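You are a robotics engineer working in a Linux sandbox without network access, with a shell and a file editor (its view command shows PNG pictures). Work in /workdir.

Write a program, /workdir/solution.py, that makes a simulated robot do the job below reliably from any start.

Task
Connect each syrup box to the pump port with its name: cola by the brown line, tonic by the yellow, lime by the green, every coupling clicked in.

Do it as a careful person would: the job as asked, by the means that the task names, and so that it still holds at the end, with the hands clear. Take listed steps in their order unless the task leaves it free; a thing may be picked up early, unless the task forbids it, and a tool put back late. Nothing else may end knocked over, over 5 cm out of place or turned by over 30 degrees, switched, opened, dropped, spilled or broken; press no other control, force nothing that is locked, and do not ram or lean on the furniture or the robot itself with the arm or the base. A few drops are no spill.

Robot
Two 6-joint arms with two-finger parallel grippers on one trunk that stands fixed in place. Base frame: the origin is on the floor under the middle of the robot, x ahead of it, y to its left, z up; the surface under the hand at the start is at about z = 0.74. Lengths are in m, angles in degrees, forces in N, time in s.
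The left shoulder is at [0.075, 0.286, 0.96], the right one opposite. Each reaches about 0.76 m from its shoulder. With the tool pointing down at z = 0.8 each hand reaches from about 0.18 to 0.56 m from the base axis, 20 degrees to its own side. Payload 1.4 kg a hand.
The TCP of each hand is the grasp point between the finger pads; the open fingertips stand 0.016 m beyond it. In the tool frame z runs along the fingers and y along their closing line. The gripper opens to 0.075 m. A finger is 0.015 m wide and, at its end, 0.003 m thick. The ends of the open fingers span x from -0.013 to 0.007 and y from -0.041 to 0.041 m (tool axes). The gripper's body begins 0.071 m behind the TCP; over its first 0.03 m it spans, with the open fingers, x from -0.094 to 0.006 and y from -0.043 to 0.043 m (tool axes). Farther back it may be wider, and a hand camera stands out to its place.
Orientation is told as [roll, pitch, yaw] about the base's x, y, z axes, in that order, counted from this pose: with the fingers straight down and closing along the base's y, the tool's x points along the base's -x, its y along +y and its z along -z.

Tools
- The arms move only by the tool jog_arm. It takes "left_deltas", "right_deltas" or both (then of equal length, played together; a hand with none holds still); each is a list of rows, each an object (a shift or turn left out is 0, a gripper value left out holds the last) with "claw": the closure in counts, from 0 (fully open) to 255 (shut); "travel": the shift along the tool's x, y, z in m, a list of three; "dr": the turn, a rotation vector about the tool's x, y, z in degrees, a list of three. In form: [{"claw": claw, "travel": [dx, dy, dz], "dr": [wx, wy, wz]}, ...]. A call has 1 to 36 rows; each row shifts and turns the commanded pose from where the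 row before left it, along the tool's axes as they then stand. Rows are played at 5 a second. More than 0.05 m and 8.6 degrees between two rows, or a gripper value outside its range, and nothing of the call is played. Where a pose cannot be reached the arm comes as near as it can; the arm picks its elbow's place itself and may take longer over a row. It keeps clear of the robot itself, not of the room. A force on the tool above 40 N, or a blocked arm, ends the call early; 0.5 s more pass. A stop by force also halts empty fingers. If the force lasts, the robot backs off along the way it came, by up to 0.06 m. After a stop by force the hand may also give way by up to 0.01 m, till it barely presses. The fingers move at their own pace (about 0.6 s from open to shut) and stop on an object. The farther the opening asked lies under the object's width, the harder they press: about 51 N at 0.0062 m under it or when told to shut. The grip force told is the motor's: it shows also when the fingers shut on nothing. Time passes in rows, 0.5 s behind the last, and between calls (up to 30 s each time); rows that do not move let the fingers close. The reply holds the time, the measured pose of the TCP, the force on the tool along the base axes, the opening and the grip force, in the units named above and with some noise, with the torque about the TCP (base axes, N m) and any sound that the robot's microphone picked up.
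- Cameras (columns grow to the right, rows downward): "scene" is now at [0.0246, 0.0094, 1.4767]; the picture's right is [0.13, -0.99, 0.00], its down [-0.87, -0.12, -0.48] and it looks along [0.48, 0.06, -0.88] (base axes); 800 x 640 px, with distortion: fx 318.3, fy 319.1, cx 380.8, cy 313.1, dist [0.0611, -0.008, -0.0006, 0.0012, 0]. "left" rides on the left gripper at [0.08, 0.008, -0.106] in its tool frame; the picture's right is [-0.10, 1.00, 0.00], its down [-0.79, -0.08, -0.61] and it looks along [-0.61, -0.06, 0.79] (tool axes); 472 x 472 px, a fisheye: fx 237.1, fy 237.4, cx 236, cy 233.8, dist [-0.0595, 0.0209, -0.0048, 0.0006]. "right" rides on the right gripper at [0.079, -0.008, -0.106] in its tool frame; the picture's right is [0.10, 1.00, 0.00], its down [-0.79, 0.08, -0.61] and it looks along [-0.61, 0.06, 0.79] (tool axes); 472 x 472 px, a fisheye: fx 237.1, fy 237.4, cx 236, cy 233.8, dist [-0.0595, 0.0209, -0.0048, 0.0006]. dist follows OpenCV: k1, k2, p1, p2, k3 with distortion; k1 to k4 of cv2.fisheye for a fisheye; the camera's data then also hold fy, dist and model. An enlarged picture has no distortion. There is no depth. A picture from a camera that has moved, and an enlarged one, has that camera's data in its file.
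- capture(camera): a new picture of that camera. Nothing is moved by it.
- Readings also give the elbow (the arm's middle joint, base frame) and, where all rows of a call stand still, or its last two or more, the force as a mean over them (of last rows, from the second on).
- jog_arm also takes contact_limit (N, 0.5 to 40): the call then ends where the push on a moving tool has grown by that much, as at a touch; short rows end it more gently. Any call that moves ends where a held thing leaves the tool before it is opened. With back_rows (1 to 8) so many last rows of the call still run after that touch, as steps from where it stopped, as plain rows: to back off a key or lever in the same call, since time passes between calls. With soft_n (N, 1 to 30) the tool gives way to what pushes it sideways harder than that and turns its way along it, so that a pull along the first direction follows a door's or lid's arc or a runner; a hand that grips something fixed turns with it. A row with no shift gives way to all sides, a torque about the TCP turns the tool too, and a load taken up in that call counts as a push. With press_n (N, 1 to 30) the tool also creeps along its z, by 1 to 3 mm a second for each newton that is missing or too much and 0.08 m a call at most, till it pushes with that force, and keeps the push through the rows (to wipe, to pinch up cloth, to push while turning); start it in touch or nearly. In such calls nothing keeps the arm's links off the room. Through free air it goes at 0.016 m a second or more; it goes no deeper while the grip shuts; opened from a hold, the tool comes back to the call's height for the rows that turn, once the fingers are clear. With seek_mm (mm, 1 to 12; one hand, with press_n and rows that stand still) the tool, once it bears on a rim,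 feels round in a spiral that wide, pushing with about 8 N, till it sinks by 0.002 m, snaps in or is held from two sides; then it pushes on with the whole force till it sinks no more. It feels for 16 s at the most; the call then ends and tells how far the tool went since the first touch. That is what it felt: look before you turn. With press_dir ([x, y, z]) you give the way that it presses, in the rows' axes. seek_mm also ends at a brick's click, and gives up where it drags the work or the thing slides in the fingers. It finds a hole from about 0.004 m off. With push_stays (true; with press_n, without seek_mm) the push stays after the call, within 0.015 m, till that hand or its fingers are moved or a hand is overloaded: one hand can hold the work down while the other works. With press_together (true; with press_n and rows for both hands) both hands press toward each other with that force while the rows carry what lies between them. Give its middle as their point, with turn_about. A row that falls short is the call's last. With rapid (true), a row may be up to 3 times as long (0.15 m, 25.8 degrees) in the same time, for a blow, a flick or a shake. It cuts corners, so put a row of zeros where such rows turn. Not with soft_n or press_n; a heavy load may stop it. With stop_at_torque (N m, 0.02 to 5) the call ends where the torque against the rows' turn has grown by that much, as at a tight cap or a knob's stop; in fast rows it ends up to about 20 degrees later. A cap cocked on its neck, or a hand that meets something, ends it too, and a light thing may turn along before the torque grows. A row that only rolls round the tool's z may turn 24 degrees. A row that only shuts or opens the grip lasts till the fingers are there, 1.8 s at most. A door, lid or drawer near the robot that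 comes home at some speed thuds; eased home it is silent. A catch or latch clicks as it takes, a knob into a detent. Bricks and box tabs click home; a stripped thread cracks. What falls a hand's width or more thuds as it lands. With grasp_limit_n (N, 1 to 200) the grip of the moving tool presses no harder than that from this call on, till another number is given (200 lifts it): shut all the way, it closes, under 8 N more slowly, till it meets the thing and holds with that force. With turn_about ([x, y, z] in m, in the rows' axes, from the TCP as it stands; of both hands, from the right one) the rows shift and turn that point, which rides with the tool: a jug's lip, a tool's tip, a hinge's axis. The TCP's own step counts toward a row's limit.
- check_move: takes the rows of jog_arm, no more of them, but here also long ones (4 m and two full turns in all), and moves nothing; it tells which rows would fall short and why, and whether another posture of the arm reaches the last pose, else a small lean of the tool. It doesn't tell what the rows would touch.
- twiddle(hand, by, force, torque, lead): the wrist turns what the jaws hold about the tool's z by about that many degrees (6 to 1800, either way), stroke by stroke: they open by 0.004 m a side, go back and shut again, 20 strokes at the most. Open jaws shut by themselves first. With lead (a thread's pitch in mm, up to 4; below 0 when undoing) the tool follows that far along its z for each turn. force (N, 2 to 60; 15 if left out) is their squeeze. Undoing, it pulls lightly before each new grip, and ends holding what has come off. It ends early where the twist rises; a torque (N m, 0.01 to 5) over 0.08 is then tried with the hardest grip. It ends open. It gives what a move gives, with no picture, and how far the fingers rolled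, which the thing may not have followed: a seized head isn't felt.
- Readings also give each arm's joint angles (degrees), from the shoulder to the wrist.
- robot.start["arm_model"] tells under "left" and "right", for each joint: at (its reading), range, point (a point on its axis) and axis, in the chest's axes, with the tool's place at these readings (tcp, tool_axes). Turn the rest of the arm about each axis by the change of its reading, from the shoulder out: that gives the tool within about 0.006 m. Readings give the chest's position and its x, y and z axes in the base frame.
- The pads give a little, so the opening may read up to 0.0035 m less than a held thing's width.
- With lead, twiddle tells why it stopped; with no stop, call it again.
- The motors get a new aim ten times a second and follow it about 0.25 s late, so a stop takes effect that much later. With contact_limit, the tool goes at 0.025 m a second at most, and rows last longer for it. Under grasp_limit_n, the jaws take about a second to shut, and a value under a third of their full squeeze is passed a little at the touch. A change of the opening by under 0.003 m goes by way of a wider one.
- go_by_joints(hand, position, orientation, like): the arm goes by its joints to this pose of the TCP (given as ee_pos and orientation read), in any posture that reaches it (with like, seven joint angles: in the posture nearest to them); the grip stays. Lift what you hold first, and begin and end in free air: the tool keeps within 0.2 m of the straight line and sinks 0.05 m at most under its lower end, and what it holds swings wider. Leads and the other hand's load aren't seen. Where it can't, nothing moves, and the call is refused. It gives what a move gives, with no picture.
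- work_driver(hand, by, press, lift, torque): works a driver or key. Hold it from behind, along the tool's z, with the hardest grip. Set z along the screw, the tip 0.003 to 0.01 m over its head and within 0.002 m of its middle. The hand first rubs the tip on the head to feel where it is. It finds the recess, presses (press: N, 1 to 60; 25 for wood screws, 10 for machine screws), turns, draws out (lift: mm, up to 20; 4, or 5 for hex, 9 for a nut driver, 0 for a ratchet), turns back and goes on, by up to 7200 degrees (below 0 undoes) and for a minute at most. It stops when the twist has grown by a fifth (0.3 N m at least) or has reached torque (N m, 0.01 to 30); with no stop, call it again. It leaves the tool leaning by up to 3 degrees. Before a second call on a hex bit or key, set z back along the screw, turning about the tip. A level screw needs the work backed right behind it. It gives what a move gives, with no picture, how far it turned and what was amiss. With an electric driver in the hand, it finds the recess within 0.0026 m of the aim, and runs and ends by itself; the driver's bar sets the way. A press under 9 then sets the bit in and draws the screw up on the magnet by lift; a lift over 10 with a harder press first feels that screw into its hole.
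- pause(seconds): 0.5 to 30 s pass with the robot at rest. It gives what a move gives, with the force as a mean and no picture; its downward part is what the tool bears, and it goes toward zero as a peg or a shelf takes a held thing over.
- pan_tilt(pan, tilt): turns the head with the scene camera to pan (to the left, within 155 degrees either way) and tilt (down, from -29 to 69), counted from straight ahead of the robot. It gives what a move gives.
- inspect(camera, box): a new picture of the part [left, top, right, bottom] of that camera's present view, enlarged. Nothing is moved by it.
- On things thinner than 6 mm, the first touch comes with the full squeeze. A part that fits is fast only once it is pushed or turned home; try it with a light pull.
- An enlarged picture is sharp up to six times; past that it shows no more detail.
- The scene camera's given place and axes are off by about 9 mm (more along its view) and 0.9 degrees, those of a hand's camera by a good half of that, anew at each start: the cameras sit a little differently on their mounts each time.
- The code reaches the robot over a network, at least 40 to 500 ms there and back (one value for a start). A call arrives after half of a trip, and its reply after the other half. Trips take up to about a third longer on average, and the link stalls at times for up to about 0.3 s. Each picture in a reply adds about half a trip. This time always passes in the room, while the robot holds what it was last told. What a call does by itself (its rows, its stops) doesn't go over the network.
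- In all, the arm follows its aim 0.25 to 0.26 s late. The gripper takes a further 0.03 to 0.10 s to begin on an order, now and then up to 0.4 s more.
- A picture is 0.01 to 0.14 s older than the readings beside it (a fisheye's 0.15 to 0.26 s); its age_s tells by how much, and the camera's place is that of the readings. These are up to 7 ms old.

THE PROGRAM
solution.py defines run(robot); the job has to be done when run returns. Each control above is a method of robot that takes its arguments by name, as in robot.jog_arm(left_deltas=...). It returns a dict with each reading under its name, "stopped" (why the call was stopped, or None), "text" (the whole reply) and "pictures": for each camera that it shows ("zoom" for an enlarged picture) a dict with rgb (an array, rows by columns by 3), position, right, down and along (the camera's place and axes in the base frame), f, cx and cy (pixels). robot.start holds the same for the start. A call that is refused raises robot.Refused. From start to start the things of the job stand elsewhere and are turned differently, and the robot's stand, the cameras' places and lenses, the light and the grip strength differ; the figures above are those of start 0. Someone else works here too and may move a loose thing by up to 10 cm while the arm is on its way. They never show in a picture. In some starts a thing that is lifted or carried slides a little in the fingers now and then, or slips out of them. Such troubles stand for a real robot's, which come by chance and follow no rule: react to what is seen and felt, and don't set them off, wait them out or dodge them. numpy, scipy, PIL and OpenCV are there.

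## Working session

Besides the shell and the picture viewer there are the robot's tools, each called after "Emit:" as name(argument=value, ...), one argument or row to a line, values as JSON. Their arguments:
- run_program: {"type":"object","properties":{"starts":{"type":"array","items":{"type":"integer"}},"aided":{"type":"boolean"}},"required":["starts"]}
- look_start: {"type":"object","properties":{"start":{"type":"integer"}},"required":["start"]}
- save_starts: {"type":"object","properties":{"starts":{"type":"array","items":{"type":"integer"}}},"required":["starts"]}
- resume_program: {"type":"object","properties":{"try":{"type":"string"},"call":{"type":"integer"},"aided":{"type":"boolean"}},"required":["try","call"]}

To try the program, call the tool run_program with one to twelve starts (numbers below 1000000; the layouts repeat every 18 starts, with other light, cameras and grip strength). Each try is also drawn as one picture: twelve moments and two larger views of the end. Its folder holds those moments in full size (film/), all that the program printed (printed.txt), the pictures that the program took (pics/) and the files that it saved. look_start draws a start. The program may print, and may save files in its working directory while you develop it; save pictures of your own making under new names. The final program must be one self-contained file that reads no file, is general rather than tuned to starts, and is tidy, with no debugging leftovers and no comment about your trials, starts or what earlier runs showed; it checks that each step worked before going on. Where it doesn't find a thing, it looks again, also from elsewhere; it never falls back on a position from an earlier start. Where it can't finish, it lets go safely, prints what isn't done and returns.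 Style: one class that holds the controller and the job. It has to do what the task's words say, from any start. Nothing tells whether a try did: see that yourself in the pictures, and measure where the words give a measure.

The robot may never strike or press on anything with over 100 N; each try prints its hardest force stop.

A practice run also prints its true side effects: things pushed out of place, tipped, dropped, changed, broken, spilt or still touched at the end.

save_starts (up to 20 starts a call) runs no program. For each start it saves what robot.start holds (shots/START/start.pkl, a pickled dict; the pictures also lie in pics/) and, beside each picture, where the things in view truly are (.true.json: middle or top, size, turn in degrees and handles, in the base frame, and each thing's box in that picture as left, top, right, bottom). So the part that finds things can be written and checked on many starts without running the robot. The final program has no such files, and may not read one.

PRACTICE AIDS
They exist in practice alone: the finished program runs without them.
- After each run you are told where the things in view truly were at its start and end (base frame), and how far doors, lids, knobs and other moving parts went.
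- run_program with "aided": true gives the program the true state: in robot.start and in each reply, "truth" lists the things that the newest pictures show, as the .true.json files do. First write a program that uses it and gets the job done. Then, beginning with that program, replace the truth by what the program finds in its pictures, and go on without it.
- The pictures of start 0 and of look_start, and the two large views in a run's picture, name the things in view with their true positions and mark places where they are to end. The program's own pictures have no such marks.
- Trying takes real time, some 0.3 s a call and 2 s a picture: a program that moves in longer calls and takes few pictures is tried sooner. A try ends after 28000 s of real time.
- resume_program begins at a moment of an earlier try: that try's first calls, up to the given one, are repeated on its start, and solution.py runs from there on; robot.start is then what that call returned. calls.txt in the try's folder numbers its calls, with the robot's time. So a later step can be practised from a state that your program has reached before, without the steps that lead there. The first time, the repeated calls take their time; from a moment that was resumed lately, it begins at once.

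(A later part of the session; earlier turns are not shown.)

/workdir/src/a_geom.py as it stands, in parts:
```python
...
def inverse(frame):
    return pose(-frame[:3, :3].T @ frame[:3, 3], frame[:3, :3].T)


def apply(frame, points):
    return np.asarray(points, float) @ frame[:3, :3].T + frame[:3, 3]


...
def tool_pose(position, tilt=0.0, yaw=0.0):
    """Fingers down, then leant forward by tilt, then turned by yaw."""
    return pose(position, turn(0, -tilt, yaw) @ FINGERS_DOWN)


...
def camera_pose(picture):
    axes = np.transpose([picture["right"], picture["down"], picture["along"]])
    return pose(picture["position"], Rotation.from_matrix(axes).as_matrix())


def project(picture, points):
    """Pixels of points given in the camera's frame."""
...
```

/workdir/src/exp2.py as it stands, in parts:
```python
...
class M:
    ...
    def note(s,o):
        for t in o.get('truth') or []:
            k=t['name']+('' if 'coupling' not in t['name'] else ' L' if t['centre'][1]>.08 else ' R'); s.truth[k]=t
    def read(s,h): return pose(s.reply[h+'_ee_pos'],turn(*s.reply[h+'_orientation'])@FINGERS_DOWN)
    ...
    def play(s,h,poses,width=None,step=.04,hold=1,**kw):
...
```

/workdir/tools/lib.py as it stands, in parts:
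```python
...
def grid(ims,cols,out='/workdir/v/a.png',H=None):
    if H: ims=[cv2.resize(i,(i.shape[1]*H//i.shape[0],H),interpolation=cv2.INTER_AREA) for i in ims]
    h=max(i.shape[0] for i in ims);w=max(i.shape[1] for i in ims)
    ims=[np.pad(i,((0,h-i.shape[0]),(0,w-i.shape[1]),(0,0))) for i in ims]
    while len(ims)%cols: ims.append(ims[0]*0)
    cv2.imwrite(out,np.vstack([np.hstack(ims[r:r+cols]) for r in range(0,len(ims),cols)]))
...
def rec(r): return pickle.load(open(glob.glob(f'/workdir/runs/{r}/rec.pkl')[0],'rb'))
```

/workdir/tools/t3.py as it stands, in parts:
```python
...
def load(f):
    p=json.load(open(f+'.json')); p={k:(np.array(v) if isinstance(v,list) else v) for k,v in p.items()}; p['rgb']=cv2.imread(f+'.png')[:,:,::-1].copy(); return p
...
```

```bash
cd /workdir && grep -v reach runs/010_start0/printed.txt | sed 's/\] \[[-0-9., ]*\] lag.*/]/' 
```

```text
== 2.5 0 0 0
  in tip [1.5 2.2 0.1] [-0.1 -0.1  0. ] F [-1.6, 0.5, 0.1]
  F4 tip [ 9.8  0.4 -0.8] [-0.5 -0.1 -0.1] F [-5.0, 0.7, -2.0]
  F8 tip [15.3  0.8 -0.2] [-0.6 -0.5  0.3] F [-7.4, 1.9, -1.5]
  F0 tip [13.2 -0.2 -1.2] [-0.5 -0.1  0. ] F [-0.9, 0.9, -2.4]
  F-3 tip [11.2 -3.2 -0.8] [-0.6 -0.1 -0.3] F [3.5, -2.0, -0.5]
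  F-6 tip [-1.7 -2.  -4.1] [ 0.3  2.1 -1.2] F [1.6, -1.4, 0.3]
== -2.5 0 0 0
  in tip [ 2.  -4.1 -0.8] [ 0.  -0.2 -0.2] F [-1.9, 1.3, 0.3]
  F4 tip [10.  -0.5 -0.9] [ 0.1 -0.1  0.4] F [-4.3, 1.5, -1.3]
  F8 tip [15.5  0.2 -0.3] [-0.1 -0.5  0.6] F [-7.5, 2.1, -1.8]
  F0 tip [12.9 -1.6 -1.3] [ 0.  -0.1  0.2] F [-0.4, 0.4, -2.0]
  F-3 tip [10.8 -3.9 -0.7] [-0.2 -0.2 -0.1] F [4.1, -1.5, -0.5]
  F-6 tip [-22.8   4.2 -14.6] [ 2.6  6.2 -1.5] F [0.6, -1.1, -1.2]
== 0 2.5 0 0
  in tip [2.1 1.5 3.8] [ 0.1  0.  -0. ] F [-2.6, 0.8, 0.0]
  F4 tip [7.7 0.5 2.4] [0.2 0.1 0. ] F [-4.1, 1.1, -0.7]
  F8 tip [15.4  0.6 -0.1] [-0.3 -0.5  0.5] F [-8.3, 0.6, -2.9]
  F0 tip [13.3 -0.4 -0.7] [-0.3 -0.1  0.2] F [-1.3, 0.0, -1.8]
  F-3 tip [11.3 -3.2 -0.4] [-0.3  0.  -0.2] F [5.3, -2.3, -1.8]
  F-6 tip [-25.3   7.1 -14.3] [ 2.7  6.8 -1.5] F [0.9, -0.7, -0.6]
== 0 -2.5 0 0
  in tip [ 2.8  1.  -2.5] [0.  0.1 0.2] F [-1.1, 2.2, -0.3]
  F4 tip [10.5  0.5 -0.8] [-0.2 -0.4  0.2] F [-4.3, 1.7, 0.2]
  F8 tip [15.7  0.9 -0.5] [-0.3 -0.8  0.4] F [-7.4, 1.3, -0.1]
  F0 tip [13.3 -0.3 -1. ] [-0.3 -0.4  0. ] F [-2.5, 1.2, -2.3]
  F-3 tip [11.2 -3.4 -1.1] [-0.4 -0.2 -0.3] F [2.9, 0.0, -1.4]
  F-6 tip [ 8.7 -3.4 -2.1] [-0.3  0.2 -0.5] F [5.1, -1.0, 0.5]
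  F-9 tip [-47.6   9.6 -25.7] [ 3.6 10.4 -2.6] F [-0.1, 0.4, 0.4]
== 4.5 0 0 0
  in tip [ 2.   4.  -0.1] [ 0.  -0.2  0.1] F [-1.5, 0.9, -0.1]
  F4 tip [8.2 2.6 0.8] [-0.  -0.1 -0.1] F [-4.8, 0.8, -0.9]
  F8 tip [15.3  2.  -0.1] [-0.8 -0.6  0.1] F [-8.2, -0.2, -2.6]
  F0 tip [12.7  0.6 -1. ] [-0.8 -0.2 -0.3] F [-1.3, 0.7, -1.1]
  F-3 tip [10.9 -2.3 -0.6] [-0.9 -0.2 -0.6] F [4.9, -2.4, -1.1]
  F-6 tip [-23.   10.1 -15.3] [ 2.4  6.2 -1.4] F [0.5, -1.0, 0.7]
== 0 -4.5 0 0
  in tip [ 2.4 -0.9 -4.6] [-0.2 -0.2 -0.1] F [-1.7, 0.8, -0.4]
  F4 tip [10.7  1.2 -1.2] [ 0.1 -0.6  0.3] F [-4.3, 0.6, 1.0]
  F8 tip [15.8  1.8 -0.5] [-0.1 -1.   0.4] F [-8.9, 1.7, 0.0]
  F0 tip [13.5  0.3 -1.3] [ 0.  -0.5  0. ] F [-2.4, 1.2, -1.6]
  F-3 tip [11.4 -2.4 -1.2] [-0.1 -0.4 -0.3] F [2.4, -0.1, -0.5]
  F-6 tip [ 9.3 -2.8 -2. ] [-0.1  0.  -0.4] F [5.7, 0.5, 0.6]
  F-9 tip [-46.5   7.2 -24.4] [ 3.5 10.2 -2.7] F [0.3, -0.9, -0.4]
== 0 4.5 0 0
  in tip [2.6 0.8 5.4] [ 0.1  0.1 -0. ] F [-1.4, 1.6, -0.7]
  F4 tip [6.9 0.7 5.7] [ 0.4  0.1 -0.1] F [-6.4, 1.4, 0.1]
  F8 tip [8.4 1.3 6.2] [0.6 0.1 0. ] F [-11.7, 1.6, 3.2]
  F0 tip [ 5.8 -0.2  5.5] [ 0.5  0.5 -0.4] F [0.3, 0.0, -0.8]
  F-3 tip [-5.5  3.3 -3.1] [ 1.4  2.1 -0.7] F [1.1, -1.3, -1.6]
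== 0 0 0 6
  in tip [ 1.7  1.3 -2.2] [-0.  -0.2  6. ] F [-1.8, 0.8, -0.4]
  F4 tip [10.   1.2 -0.9] [-0.2 -0.3  6.2] F [-3.7, 1.0, -1.0]
  F8 tip [15.2  2.2 -0.3] [-0.3 -0.8  6.2] F [-8.5, 1.3, -3.3]
  F0 tip [13.3  0.8 -0.9] [-0.3 -0.4  5.8] F [0.0, 1.0, -2.5]
  F-3 tip [10.9 -1.8 -0.7] [-0.3 -0.3  5.5] F [3.7, -1.7, -2.9]
  F-6 tip [-22.9   7.  -14. ] [3.1 6.  4.1] F [0.3, -1.4, 0.2]
== 0 0 0 -15
  in tip [ 2.8 -2.8  3.3] [ -0.4  -0.5 -15.2] F [-2.2, 0.3, 0.7]
  F4 tip [ 9.8 -0.6 -0.9] [  0.   -0.2 -14.8] F [-6.5, 0.7, -1.3]
  F8 tip [11.2 -0.  -0.6] [  0.3   0.2 -14.7] F [-9.8, 1.1, 0.6]
  F0 tip [ 8.3 -2.3 -1. ] [  0.1   0.6 -15.1] F [-2.0, -0.1, 1.4]
  F-3 tip [-5.9  1.2 -9.3] [  0.4   2.8 -15.4] F [1.5, -0.9, -0.8]
== 0 0 7 0
  in tip [ 1.4  0.8 -1.2] [0.4 7.1 0. ] F [-2.0, 0.6, -0.5]
  F4 tip [ 8.6  1.2 -0.3] [0.1 6.7 0.2] F [-5.2, 0.2, -1.4]
  F8 tip [12.5  0.9 -1.2] [-0.1  6.4  0.2] F [-9.2, 0.5, -0.2]
  F0 tip [ 9.8 -0.8 -1.8] [-0.1  6.9 -0.1] F [-0.8, 1.2, -1.9]
  F-3 tip [ 7.7 -2.9 -1.6] [-0.2  7.  -0.4] F [3.5, -1.3, -0.1]
  F-6 tip [-31.8   6.8 -15.2] [ 2.8 14.3 -1.1] F [0.7, -1.0, -0.7]
== 0 0 -7 0
  in tip [ 4.1 -1.9  0.5] [-0.1 -7.2 -0.1] F [-1.4, 0.6, -0.4]
  F4 tip [10.6  0.2  0.1] [-0.  -7.1  0.2] F [-3.9, 0.8, -1.9]
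  F8 tip [13.1  0.6  0.9] [ 0.1 -7.2  0.1] F [-9.2, 1.3, -1.6]
  F0 tip [10.9 -0.2  0.1] [ 0.1 -6.8 -0.2] F [-1.2, 0.5, 0.0]
  F-3 tip [ 8.8 -3.2  0.1] [-0.1 -6.8 -0.6] F [4.2, -2.6, 0.1]
  F-6 tip [-20.9   6.6 -16. ] [ 2.8 -1.2 -2.1] F [0.9, -0.8, 0.0]
== 0 0 0 -5
  in tip [ 1.7 -1.4 -0.6] [ 0.  -0.2 -5.2] F [-1.3, 1.1, 0.3]
  F4 tip [10.3 -0.6 -0.9] [-0.  -0.2 -4.7] F [-3.5, 1.4, -1.3]
  F8 tip [13.4 -0.1 -0.2] [ 0.3 -0.1 -4.8] F [-10.9, 1.3, -0.3]
  F0 tip [13.9 -1.5 -1. ] [ 0.4  0.8 -5.1] F [-3.4, 0.4, 2.1]
```

```bash
cd /workdir && cat tools/kin.py | head -40; python3 - <<'E'
exec(open('tools/lib.py').read())
import json
for s in range(18):
    T=json.load(open(glob.glob(f'shots/{s}/pics/*scene*.true.json')[0]))
    T=T if isinstance(T,list) else T['things']
    out=[]
    for t in T:
        n=t['name']
        if 'coupling' in n: out.append(f"{n[0]}({t['centre'][0]:.3f},{t['centre'][1]:.2f},{(t['yaw']%360)-180:.0f})")
        if n in('cola syrup box','syrup pump unit'): out.append(f"{n[:4].upper()}[{t['centre'][0]-.081:.3f},{t['centre'][1]:.2f},{t['yaw']+90:.0f}]")
    print(s,' '.join(out))
E
```

```text
import sys,json,pickle; sys.path.insert(0,'tools')
from base import *
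class Kin:
    def __init__(s,start,h):
        m=start['arm_model'][h]; k=[0,1,3,4,5,6]
        s.q0=np.radians(np.array(m['at'])[k]); s.lim=np.radians(np.array(m['range'])[k])
        C=np.array(start['chest axes']).T; c=np.array(start['chest position'])
        s.pt=np.array(m['point'])[k]@C.T+c; s.ax=np.array(m['axis'])[k]@C.T; s.ax/=np.linalg.norm(s.ax,axis=1)[:,None]
        s.p0=C@m['tcp']+c; s.R0=Rot.from_matrix(C@np.array(m['tool_axes']).T).as_matrix()
    def fk(s,q):
        R=np.eye(3);t=np.zeros(3);A=[];P=[]
        for i in range(6):
            A.append(R@s.ax[i]);P.append(R@s.pt[i]+t)
            Ri=cv2.Rodrigues(s.ax[i]*(q[i]-s.q0[i]))[0]
            t=t+R@(s.pt[i]-Ri@s.pt[i]);R=R@Ri
        p=R@s.p0+t;A=np.array(A);P=np.array(P)
        return p,R@s.R0,np.vstack([np.cross(A,p-P).T,A.T])
    def ik(s,p,R,q=None):
        q=s.q0.copy() if q is None else q.copy()
        for i in range(60):
            a,B,J=s.fk(q); e=np.r_[p-a,cv2.Rodrigues(R@B.T)[0].ravel()*.2]; J=J*np.array([1,1,1,.2,.2,.2])[:,None]
            if np.abs(e).max()<1e-5: return q
            dq=np.linalg.solve(J.T@J+1e-5*np.eye(6),J.T@e); q=q+dq*min(1,.4/np.abs(dq).max())
        return None
    def margin(s,q): return -99 if q is None else np.degrees(np.minimum(q-s.lim[:,0],s.lim[:,1]-q)-np.radians([0,0,20,0,0,0])).min()
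if __name__=='__main__':
  for tilt in (20,30):
    print('tilt',tilt)
    for i in range(18):
        st=pickle.load(open(f'shots/{i}/start.pkl','rb')); K={h:Kin(st,h) for h in('left','right')}
        T={}
        for c in ['scene','left','right']:
            for t in json.load(open(f'shots/{i}/pics/000_{c}.true.json'))['things']: T[(t['name'],tuple(t['centre']))]=t
        out=[]
        for k in sorted(T):
            t=T[k]
            if 'coupling' not in k[0]: continue
            c=np.array(t['centre']); yaw=90 if c[1]>.1 else -90
            m=[K[h].margin(K[h].ik(c+[0,0,.008],ori([0,-tilt,yaw]),K[h].ik(c+[0,0,.1],ori([0,-tilt,yaw/2])))) for h in K]
            out.append('%s%s %4.0f/%4.0f'%(k[0][0],'L' if yaw>0 else 'R',*m))
0 g(0.421,0.26,0) g(0.446,-0.27,0) b(0.381,0.27,-1) b(0.399,-0.26,-1) y(0.301,0.28,-2) y(0.313,-0.26,-1) SYRU[0.475,-0.14,1] COLA[0.490,0.26,0]
1 g(0.503,0.35,-6) g(0.470,-0.18,-7) b(0.424,0.38,-2) b(0.432,-0.16,-2) y(0.341,0.35,0) y(0.372,-0.18,1) SYRU[0.526,-0.07,-6] COLA[0.540,0.36,0]
2 g(0.437,0.25,-4) g(0.422,-0.28,-5) b(0.386,0.25,-3) b(0.380,-0.28,-4) y(0.306,0.20,-3) y(0.310,-0.33,-2) SYRU[0.475,-0.21,2] COLA[0.490,0.21,0]
3 g(0.473,0.28,-2) g(0.478,-0.25,-3) b(0.320,0.25,3) b(0.429,-0.27,6) y(0.423,0.30,-1) y(0.353,-0.22,74) SYRU[0.513,-0.17,3]
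4 g(0.497,0.31,-5) g(0.474,-0.23,-6) b(0.435,0.27,-2) b(0.435,-0.27,-3) y(0.397,0.27,-9) y(0.346,-0.26,-8) SYRU[0.535,-0.17,1]
5 g(0.425,0.31,-3) g(0.420,-0.22,-4) b(0.374,0.32,-3) b(0.376,-0.21,-3) y(0.304,0.30,-8) y(0.259,-0.23,-7) SYRU[0.456,-0.11,0] COLA[0.485,0.31,0]
6 g(0.434,0.30,-4) g(0.421,-0.23,-4) b(0.375,0.30,-2) b(0.382,-0.23,-2) y(0.292,0.30,-4) y(0.284,-0.24,-4) SYRU[0.481,-0.12,0] COLA[0.490,0.31,0]
7 g(0.429,0.33,-3) g(0.428,-0.20,-3) b(0.384,0.33,-3) b(0.386,-0.20,-3) y(0.321,0.32,-8) y(0.280,-0.21,-7) SYRU[0.466,-0.09,-2] COLA[0.490,0.31,0]
8 g(0.480,0.30,-3) g(0.476,-0.24,-4) b(0.438,0.34,-4) b(0.424,-0.19,-5) y(0.391,0.30,-9) y(0.340,-0.23,-8)
9 g(0.453,0.41,-4) g(0.441,-0.12,-4) b(0.375,0.45,0) b(0.400,-0.09,0) y(0.336,0.43,-3) y(0.341,-0.10,-2)
10 g(0.473,0.31,-3) g(0.471,-0.22,-3) b(0.435,0.32,-2) b(0.435,-0.22,-3) y(0.330,0.33,4) y(0.396,-0.19,5)
11 g(0.513,0.30,-6) g(0.482,-0.23,-6) b(0.447,0.28,-3) b(0.444,-0.25,-4) y(0.381,0.29,-8) y(0.332,-0.24,-8)
12 g(0.436,0.32,-4) g(0.424,-0.22,-4) b(0.385,0.32,-2) b(0.385,-0.22,-3) y(0.332,0.34,-5) y(0.314,-0.19,-5) SYRU[0.473,-0.12,-6] COLA[0.490,0.31,0]
13 g(0.488,0.28,-5) g(0.469,-0.25,-5) b(0.432,0.28,-4) b(0.423,-0.25,-4) y(0.373,0.27,-6) y(0.345,-0.26,-6) SYRU[0.519,-0.16,-5]
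14 g(0.482,0.26,-2) g(0.482,-0.28,-3) b(0.444,0.27,-5) b(0.426,-0.26,-5) y(0.377,0.26,-9) y(0.321,-0.27,-9) SYRU[0.512,-0.16,1]
15 g(0.422,0.35,-1) g(0.436,-0.18,-2) b(0.374,0.38,-1) b(0.391,-0.15,-1) y(0.278,0.39,4) y(0.347,-0.14,5) SYRU[0.475,-0.05,0] COLA[0.490,0.36,0]
16 g(0.482,0.41,-2) g(0.482,-0.13,-3) b(0.445,0.43,-3) b(0.444,-0.10,-3) y(0.345,0.43,1) y(0.381,-0.10,1) SYRU[0.515,0.00,-4]
17 g(0.452,0.35,-3) g(0.445,-0.18,-4) b(0.405,0.29,-12) b(0.282,-0.23,-11) y(0.312,0.31,-23) y(0.399,-0.18,127) SYRU[0.473,-0.12,1]
```

```bash
cd /workdir && cat > src/exp3.py <<'E'
def run(robot):
    m=M(robot)
    m.play('left',[tool_pose([.27,.46,.99])]); m.play('right',[tool_pose([.27,-.42,.99])])
    robot.pan_tilt(pan=5,tilt=60)
    o=robot.capture(camera='scene'); m.note(o); sp=o['pictures']['scene']; T=o['truth']
    m.rec.append(dict(tag='scene',pic=sp,truth=T))
    for tag,(x0,x1,y0,y1) in dict(all=(.2,.7,-.45,.55),left=(.42,.68,-.05,.48),right=(.42,.68,-.36,.14)).items():
        px=project(sp,apply(inverse(camera_pose(sp)),list(itertools.product((x0,x1),(y0,y1),(.74,.8)))))
        o=robot.inspect(camera='scene',box=[int(v) for v in (*px.min(0),*px.max(0))])
        m.rec.append(dict(tag=tag,pic=o['pictures']['zoom'],truth=T))
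    pickle.dump(m.rec,open('rec.pkl','wb'))
E
cat src/a_geom.py src/b_vis.py src/exp2.py src/exp3.py > solution.py
```

```text
(no output)
```

Emit:
run_program(
  starts=[18,21,23,27,29,35],
  aided=true,
)

```text
start 18: the program ran to its end; ended at 7 s after 7 calls; force stops 0; side effects: none; picture: runs/011_start18/film.png
truly, at the start (base frame, m): green line middle [0.434, -0.007, 0.744]; green coupling middle [0.421, 0.259, 0.749], turned 180.0 degrees; green coupling middle [0.446, -0.272, 0.749], turned 180.0 degrees; brown line middle [0.39, 0.006, 0.744]; brown coupling middle [0.381, 0.272, 0.749], turned 179.0 degrees; brown coupling middle [0.399, -0.26, 0.749], turned 179.0 degrees; yellow line middle [0.307, 0.01, 0.744]; yellow coupling middle [0.301, 0.276, 0.749], turned 178.0 degrees; yellow coupling middle [0.313, -0.256, 0.749], turned 179.0 degrees; syrup pump unit middle [0.556, -0.141, 0.794], turned -89.0 degrees; lime syrup box middle [0.571, 0.05, 0.786], turned -90.0 degrees; tonic syrup box middle [0.571, 0.155, 0.786], turned -90.0 degrees; cola syrup box middle [0.571, 0.26, 0.786], turned -90.0 degrees; teal takeaway box inner wall middle [0.405, 0.379, 0.741], turned to 0.0 degrees (shut 90.0, open 0.0)
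truly, at the end (base frame, m): green line middle [0.434, -0.007, 0.744]; green coupling middle [0.421, 0.259, 0.749], turned 180.0 degrees; green coupling middle [0.446, -0.272, 0.749], turned 180.0 degrees; brown line middle [0.39, 0.006, 0.744]; brown coupling middle [0.381, 0.272, 0.749], turned 179.0 degrees; brown coupling middle [0.399, -0.26, 0.749], turned 179.0 degrees; yellow line middle [0.307, 0.01, 0.744]; yellow coupling middle [0.301, 0.276, 0.749], turned 178.0 degrees; yellow coupling middle [0.313, -0.256, 0.749], turned 179.0 degrees; teal takeaway box left front ear middle [0.307, 0.423, 0.741], turned to 0.0 degrees (shut 90.0, open 0.0); teal takeaway box left side middle [0.307, 0.528, 0.741], turned to 0.0 degrees (shut 90.0, open 0.0); small green bottle middle [0.265, -0.615, 0.802], turned -14.0 degrees; teal takeaway box front wall middle [0.405, 0.424, 0.741], turned to -0.0 degrees (shut 90.0, open 0.0); teal takeaway box wall top middle [0.405, 0.401, 0.741], turned to 0.0 degrees (shut 90.0, open 0.0); teal takeaway box middle [0.405, 0.528, 0.741], turned 0.0 degrees; teal takeaway box inner wall middle [0.405, 0.379, 0.741], turned to 0.0 degrees (shut 90.0, open 0.0)
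truly, parts that move: teal takeaway box inner wall turns from 90 (shut) to 0 (open) degrees: 0 at the start, 0 to 0 on the way, 0 at the end; teal takeaway box left front ear turns from 90 (shut) to 0 (open) degrees: 0 at the start, 0 to 0 on the way, 0 at the end; teal takeaway box left side turns from 90 (shut) to 0 (open) degrees: 0 at the start, 0 to 0 on the way, 0 at the end; teal takeaway box front wall turns from 90 (shut) to 0 (open) degrees: -0 at the start, -0 to -0 on the way, -0 at the end; teal takeaway box wall top turns from 90 (shut) to 0 (open) degrees: 0 at the start, 0 to 0 on the way, 0 at the end; teal takeaway box left back ear turns from 90 (shut) to 0 (open) degrees: 0 at the start, 0 to 0 on the way, 0 at the end

start 21: the program ran to its end; ended at 7 s after 7 calls; force stops 0; side effects: none; picture: runs/011_start21/film.png
truly, at the start (base frame, m): green line middle [0.476, 0.013, 0.744]; green coupling middle [0.473, 0.279, 0.749], turned 178.0 degrees; green coupling middle [0.478, -0.253, 0.749], turned 177.0 degrees; brown line middle [0.366, -0.009, 0.744]; brown coupling middle [0.32, 0.252, 0.749], turned -177.0 degrees; brown coupling middle [0.429, -0.267, 0.749], turned -174.0 degrees; yellow line middle [0.407, 0.041, 0.746]; yellow coupling middle [0.423, 0.305, 0.749], turned 179.0 degrees; yellow coupling middle [0.353, -0.219, 0.749], turned -106.0 degrees; small green bottle middle [0.315, -0.615, 0.802], turned -14.0 degrees; small purple bottle middle [0.4, -0.615, 0.802], turned 5.0 degrees; small blue bottle middle [0.315, -0.725, 0.802], turned -7.0 degrees; small orange bottle middle [0.4, -0.725, 0.802], turned 9.0 degrees; lime syrup box middle [0.621, 0.05, 0.786], turned -90.0 degrees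; tonic syrup box middle [0.621, 0.155, 0.786], turned -90.0 degrees
truly, at the end (base frame, m): green line middle [0.476, 0.013, 0.744]; green coupling middle [0.473, 0.279, 0.749], turned 178.0 degrees; green coupling middle [0.478, -0.253, 0.749], turned 177.0 degrees; brown line middle [0.366, -0.009, 0.744]; brown coupling middle [0.32, 0.252, 0.749], turned -177.0 degrees; brown coupling middle [0.429, -0.267, 0.749], turned -174.0 degrees; yellow line middle [0.407, 0.041, 0.746]; yellow coupling middle [0.423, 0.305, 0.749], turned 179.0 degrees; yellow coupling middle [0.353, -0.219, 0.749], turned -106.0 degrees; teal takeaway box left front ear middle [0.357, 0.423, 0.741], turned to 0.0 degrees (shut 90.0, open 0.0); teal takeaway box left side middle [0.357, 0.528, 0.741], turned to 0.0 degrees (shut 90.0, open 0.0); small green bottle middle [0.315, -0.615, 0.802], turned -14.0 degrees; small purple bottle middle [0.4, -0.615, 0.802], turned 5.0 degrees; teal takeaway box left back ear middle [0.357, 0.631, 0.741], turned to 0.0 degrees (shut 90.0, open 0.0); teal takeaway box front wall middle [0.455, 0.424, 0.741], turned to -0.0 degrees (shut 90.0, open 0.0); teal takeaway box wall top middle [0.455, 0.401, 0.741], turned to 0.0 degrees (shut 90.0, open 0.0)
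truly, parts that move: teal takeaway box left front ear turns from 90 (shut) to 0 (open) degrees: 0 at the start, 0 to 0 on the way, 0 at the end; teal takeaway box left side turns from 90 (shut) to 0 (open) degrees: 0 at the start, 0 to 0 on the way, 0 at the end; teal takeaway box left back ear turns from 90 (shut) to 0 (open) degrees: 0 at the start, 0 to 0 on the way, 0 at the end; teal takeaway box front wall turns from 90 (shut) to 0 (open) degrees: -0 at the start, -0 to -0 on the way, -0 at the end; teal takeaway box wall top turns from 90 (shut) to 0 (open) degrees: 0 at the start, 0 to 0 on the way, 0 at the end

start 23: the program ran to its end; ended at 8 s after 7 calls; force stops 0; side effects: none; picture: runs/011_start23/film.png
truly, at the start (base frame, m): green line middle [0.423, 0.046, 0.744]; green coupling middle [0.425, 0.312, 0.749], turned 177.0 degrees; green coupling middle [0.42, -0.22, 0.749], turned 176.0 degrees; brown line middle [0.375, 0.055, 0.744]; brown coupling middle [0.374, 0.321, 0.749], turned 177.0 degrees; brown coupling middle [0.376, -0.211, 0.749], turned 177.0 degrees; yellow line middle [0.282, 0.031, 0.744]; yellow coupling middle [0.304, 0.296, 0.749], turned 172.0 degrees; yellow coupling middle [0.259, -0.234, 0.749], turned 173.0 degrees; syrup pump unit middle [0.537, -0.109, 0.794], turned -90.0 degrees; lime syrup box middle [0.571, 0.1, 0.786], turned -90.0 degrees; tonic syrup box middle [0.571, 0.205, 0.786], turned -90.0 degrees; small green bottle middle [0.265, -0.565, 0.802], turned -14.0 degrees; cola syrup box middle [0.566, 0.311, 0.786], turned -90.0 degrees; small purple bottle middle [0.35, -0.565, 0.802], turned 5.0 degrees
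truly, at the end (base frame, m): green line middle [0.423, 0.046, 0.744]; green coupling middle [0.425, 0.312, 0.749], turned 177.0 degrees; green coupling middle [0.42, -0.22, 0.749], turned 176.0 degrees; brown line middle [0.375, 0.055, 0.744]; brown coupling middle [0.374, 0.321, 0.749], turned 177.0 degrees; brown coupling middle [0.376, -0.211, 0.749], turned 177.0 degrees; yellow line middle [0.282, 0.031, 0.744]; yellow coupling middle [0.304, 0.296, 0.749], turned 172.0 degrees; yellow coupling middle [0.259, -0.234, 0.749], turned 173.0 degrees; small green bottle middle [0.265, -0.565, 0.802], turned -14.0 degrees; teal takeaway box left front ear middle [0.307, 0.473, 0.741], turned to 0.0 degrees (shut 90.0, open 0.0); small purple bottle middle [0.35, -0.565, 0.802], turned 5.0 degrees; teal takeaway box left side middle [0.307, 0.578, 0.741], turned to 0.0 degrees (shut 90.0, open 0.0); teal takeaway box wall top middle [0.405, 0.451, 0.741], turned to 0.0 degrees (shut 90.0, open 0.0); teal takeaway box front wall middle [0.405, 0.474, 0.741], turned to -0.0 degrees (shut 90.0, open 0.0); teal takeaway box inner wall middle [0.405, 0.429, 0.741], turned to 0.0 degrees (shut 90.0, open 0.0)
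truly, parts that move: teal takeaway box left front ear turns from 90 (shut) to 0 (open) degrees: 0 at the start, 0 to 0 on the way, 0 at the end; teal takeaway box left side turns from 90 (shut) to 0 (open) degrees: 0 at the start, 0 to 0 on the way, 0 at the end; teal takeaway box wall top turns from 90 (shut) to 0 (open) degrees: 0 at the start, 0 to 0 on the way, 0 at the end; teal takeaway box inner wall turns from 90 (shut) to 0 (open) degrees: 0 at the start, 0 to 0 on the way, 0 at the end; teal takeaway box front wall turns from 90 (shut) to 0 (open) degrees: -0 at the start, -0 to -0 on the way, -0 at the end; teal takeaway box left back ear turns from 90 (shut) to 0 (open) degrees: 0 at the start, 0 to 0 on the way, 0 at the end

start 27: the program ran to its end; ended at 7 s after 7 calls; force stops 0; side effects: none; picture: runs/011_start27/film.png
truly, at the start (base frame, m): green line middle [0.447, 0.146, 0.744]; green coupling middle [0.453, 0.412, 0.749], turned 176.0 degrees; green coupling middle [0.441, -0.12, 0.749], turned 176.0 degrees; brown line middle [0.387, 0.18, 0.744]; brown coupling middle [0.375, 0.446, 0.749], turned 180.0 degrees; brown coupling middle [0.4, -0.086, 0.749], turned 180.0 degrees; yellow line middle [0.339, 0.169, 0.744]; yellow coupling middle [0.336, 0.435, 0.749], turned 177.0 degrees; yellow coupling middle [0.341, -0.097, 0.749], turned 178.0 degrees; teal takeaway box left front ear middle [0.307, 0.573, 0.741], turned to 0.0 degrees (shut 90.0, open 0.0); teal takeaway box inner wall middle [0.405, 0.529, 0.741], turned to 0.0 degrees (shut 90.0, open 0.0); teal takeaway box wall top middle [0.405, 0.551, 0.741], turned to 0.0 degrees (shut 90.0, open 0.0); teal takeaway box left side middle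 [0.307, 0.678, 0.741], turned to 0.0 degrees (shut 90.0, open 0.0); teal takeaway box front wall middle [0.405, 0.574, 0.741], turned to -0.0 degrees (shut 90.0, open 0.0); teal takeaway box middle [0.405, 0.678, 0.741], turned 0.0 degrees; syrup pump unit middle [0.554, -0.003, 0.794], turned -92.0 degrees
truly, at the end (base frame, m): green line middle [0.447, 0.146, 0.744]; green coupling middle [0.453, 0.412, 0.749], turned 176.0 degrees; green coupling middle [0.441, -0.12, 0.749], turned 176.0 degrees; brown line middle [0.387, 0.18, 0.744]; brown coupling middle [0.375, 0.446, 0.749], turned 180.0 degrees; brown coupling middle [0.4, -0.086, 0.749], turned 180.0 degrees; yellow line middle [0.339, 0.169, 0.744]; yellow coupling middle [0.336, 0.435, 0.749], turned 177.0 degrees; yellow coupling middle [0.341, -0.097, 0.749], turned 178.0 degrees; small green bottle middle [0.265, -0.465, 0.802], turned -14.0 degrees; small purple bottle middle [0.35, -0.465, 0.802], turned 5.0 degrees; small blue bottle middle [0.265, -0.575, 0.802], turned -7.0 degrees; small orange bottle middle [0.35, -0.575, 0.802], turned 9.0 degrees; teal takeaway box left front ear middle [0.307, 0.573, 0.741], turned to 0.0 degrees (shut 90.0, open 0.0); teal takeaway box inner wall middle [0.405, 0.529, 0.741], turned to 0.0 degrees (shut 90.0, open 0.0); teal takeaway box wall top middle [0.405, 0.551, 0.741], turned to 0.0 degrees (shut 90.0, open 0.0)
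truly, parts that move: teal takeaway box left front ear turns from 90 (shut) to 0 (open) degrees: 0 at the start, 0 to 0 on the way, 0 at the end; teal takeaway box inner wall turns from 90 (shut) to 0 (open) degrees: 0 at the start, 0 to 0 on the way, 0 at the end; teal takeaway box wall top turns from 90 (shut) to 0 (open) degrees: 0 at the start, 0 to 0 on the way, 0 at the end; teal takeaway box left side turns from 90 (shut) to 0 (open) degrees: 0 at the start, 0 to 0 on the way, 0 at the end; teal takeaway box front wall turns from 90 (shut) to 0 (open) degrees: -0 at the start, -0 to -0 on the way, -0 at the end; teal takeaway box right front ear turns from 90 (shut) to 0 (open) degrees: 0 at the start, 0 to 0 on the way, 0 at the end

start 29: the program ran to its end; ended at 7 s after 7 calls; force stops 0; side effects: none; picture: runs/011_start29/film.png
truly, at the start (base frame, m): green line middle [0.497, 0.038, 0.744]; green coupling middle [0.513, 0.304, 0.749], turned 174.0 degrees; green coupling middle [0.482, -0.227, 0.749], turned 174.0 degrees; brown line middle [0.445, 0.013, 0.744]; brown coupling middle [0.447, 0.28, 0.749], turned 177.0 degrees; brown coupling middle [0.444, -0.252, 0.749], turned 176.0 degrees; yellow line middle [0.357, 0.026, 0.744]; yellow coupling middle [0.381, 0.291, 0.749], turned 172.0 degrees; yellow coupling middle [0.332, -0.239, 0.749], turned 172.0 degrees; small green bottle middle [0.315, -0.615, 0.802], turned -14.0 degrees; small purple bottle middle [0.4, -0.615, 0.802], turned 5.0 degrees; small blue bottle middle [0.315, -0.725, 0.802], turned -7.0 degrees; small orange bottle middle [0.4, -0.725, 0.802], turned 9.0 degrees; lime syrup box middle [0.621, 0.05, 0.786], turned -90.0 degrees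; tonic syrup box middle [0.621, 0.155, 0.786], turned -90.0 degrees; teal takeaway box inner wall middle [0.455, 0.379, 0.741], turned to 0.0 degrees (shut 90.0, open 0.0)
truly, at the end (base frame, m): green line middle [0.497, 0.038, 0.744]; green coupling middle [0.513, 0.304, 0.749], turned 174.0 degrees; green coupling middle [0.482, -0.227, 0.749], turned 174.0 degrees; brown line middle [0.445, 0.013, 0.744]; brown coupling middle [0.447, 0.28, 0.749], turned 177.0 degrees; brown coupling middle [0.444, -0.252, 0.749], turned 176.0 degrees; yellow line middle [0.357, 0.026, 0.744]; yellow coupling middle [0.381, 0.291, 0.749], turned 172.0 degrees; yellow coupling middle [0.332, -0.239, 0.749], turned 172.0 degrees; teal takeaway box left front ear middle [0.357, 0.423, 0.741], turned to 0.0 degrees (shut 90.0, open 0.0); teal takeaway box left side middle [0.357, 0.528, 0.741], turned to 0.0 degrees (shut 90.0, open 0.0); small green bottle middle [0.315, -0.615, 0.802], turned -14.0 degrees; small purple bottle middle [0.4, -0.615, 0.802], turned 5.0 degrees; teal takeaway box front wall middle [0.455, 0.424, 0.741], turned to -0.0 degrees (shut 90.0, open 0.0); teal takeaway box wall top middle [0.455, 0.401, 0.741], turned to 0.0 degrees (shut 90.0, open 0.0); teal takeaway box left back ear middle [0.357, 0.631, 0.741], turned to 0.0 degrees (shut 90.0, open 0.0)
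truly, parts that move: teal takeaway box inner wall turns from 90 (shut) to 0 (open) degrees: 0 at the start, 0 to 0 on the way, 0 at the end; teal takeaway box left front ear turns from 90 (shut) to 0 (open) degrees: 0 at the start, 0 to 0 on the way, 0 at the end; teal takeaway box left side turns from 90 (shut) to 0 (open) degrees: 0 at the start, 0 to 0 on the way, 0 at the end; teal takeaway box front wall turns from 90 (shut) to 0 (open) degrees: -0 at the start, -0 to -0 on the way, -0 at the end; teal takeaway box wall top turns from 90 (shut) to 0 (open) degrees: 0 at the start, 0 to 0 on the way, 0 at the end; teal takeaway box left back ear turns from 90 (shut) to 0 (open) degrees: 0 at the start, 0 to 0 on the way, 0 at the end

start 35: the program ran to its end; ended at 6 s after 7 calls; force stops 0; side effects: none; picture: runs/011_start35/film.png
truly, at the start (base frame, m): green line middle [0.449, 0.088, 0.744]; green coupling middle [0.452, 0.354, 0.749], turned 177.0 degrees; green coupling middle [0.445, -0.178, 0.749], turned 176.0 degrees; brown line middle [0.342, 0.028, 0.744]; brown coupling middle [0.405, 0.286, 0.749], turned 168.0 degrees; brown coupling middle [0.282, -0.231, 0.749], turned 169.0 degrees; yellow line middle [0.301, 0.054, 0.746]; yellow coupling middle [0.312, 0.308, 0.749], turned 157.0 degrees; yellow coupling middle [0.399, -0.185, 0.749], turned -53.0 degrees; small green bottle middle [0.265, -0.565, 0.802], turned -14.0 degrees; small purple bottle middle [0.35, -0.565, 0.802], turned 5.0 degrees; small blue bottle middle [0.265, -0.675, 0.802], turned -7.0 degrees; small orange bottle middle [0.35, -0.675, 0.802], turned 9.0 degrees; lime syrup box middle [0.571, 0.1, 0.786], turned -90.0 degrees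; tonic syrup box middle [0.571, 0.205, 0.786], turned -90.0 degrees; bitters stand middle [0.565, -0.605, 0.76], turned 0.0 degrees
truly, at the end (base frame, m): green line middle [0.449, 0.088, 0.744]; green coupling middle [0.452, 0.354, 0.749], turned 177.0 degrees; green coupling middle [0.445, -0.178, 0.749], turned 176.0 degrees; brown line middle [0.342, 0.028, 0.744]; brown coupling middle [0.405, 0.286, 0.749], turned 168.0 degrees; brown coupling middle [0.282, -0.231, 0.749], turned 169.0 degrees; yellow line middle [0.301, 0.054, 0.746]; yellow coupling middle [0.312, 0.308, 0.749], turned 157.0 degrees; yellow coupling middle [0.399, -0.185, 0.749], turned -53.0 degrees; small green bottle middle [0.265, -0.565, 0.802], turned -14.0 degrees; teal takeaway box left front ear middle [0.307, 0.473, 0.741], turned to 0.0 degrees (shut 90.0, open 0.0); small purple bottle middle [0.35, -0.565, 0.802], turned 5.0 degrees; teal takeaway box left side middle [0.307, 0.578, 0.741], turned to 0.0 degrees (shut 90.0, open 0.0); teal takeaway box wall top middle [0.405, 0.451, 0.741], turned to 0.0 degrees (shut 90.0, open 0.0); teal takeaway box front wall middle [0.405, 0.474, 0.741], turned to -0.0 degrees (shut 90.0, open 0.0); teal takeaway box inner wall middle [0.405, 0.429, 0.741], turned to 0.0 degrees (shut 90.0, open 0.0)
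truly, parts that move: teal takeaway box left front ear turns from 90 (shut) to 0 (open) degrees: 0 at the start, 0 to 0 on the way, 0 at the end; teal takeaway box left side turns from 90 (shut) to 0 (open) degrees: 0 at the start, 0 to 0 on the way, 0 at the end; teal takeaway box wall top turns from 90 (shut) to 0 (open) degrees: 0 at the start, 0 to 0 on the way, 0 at the end; teal takeaway box front wall turns from 90 (shut) to 0 (open) degrees: -0 at the start, -0 to -0 on the way, -0 at the end; teal takeaway box inner wall turns from 90 (shut) to 0 (open) degrees: 0 at the start, 0 to 0 on the way, 0 at the end
```

```bash
cd /workdir && python3 - <<'E'
exec(open('tools/lib.py').read())
ims=[]
for s,k in ((21,1),(35,1),(29,2),(27,3)):
    r=rec(f'011_start{s}')[k]; print(r['pic']['rgb'].shape,r['pic']['f']); ims.append(np.ascontiguousarray(r['pic']['rgb'][:,:,::-1]))
grid(ims,2)
E
```

```text
(640, 800, 3) 541.6
(640, 800, 3) 541.6
(640, 800, 3) 1195.3
(640, 800, 3) 1237.5
```

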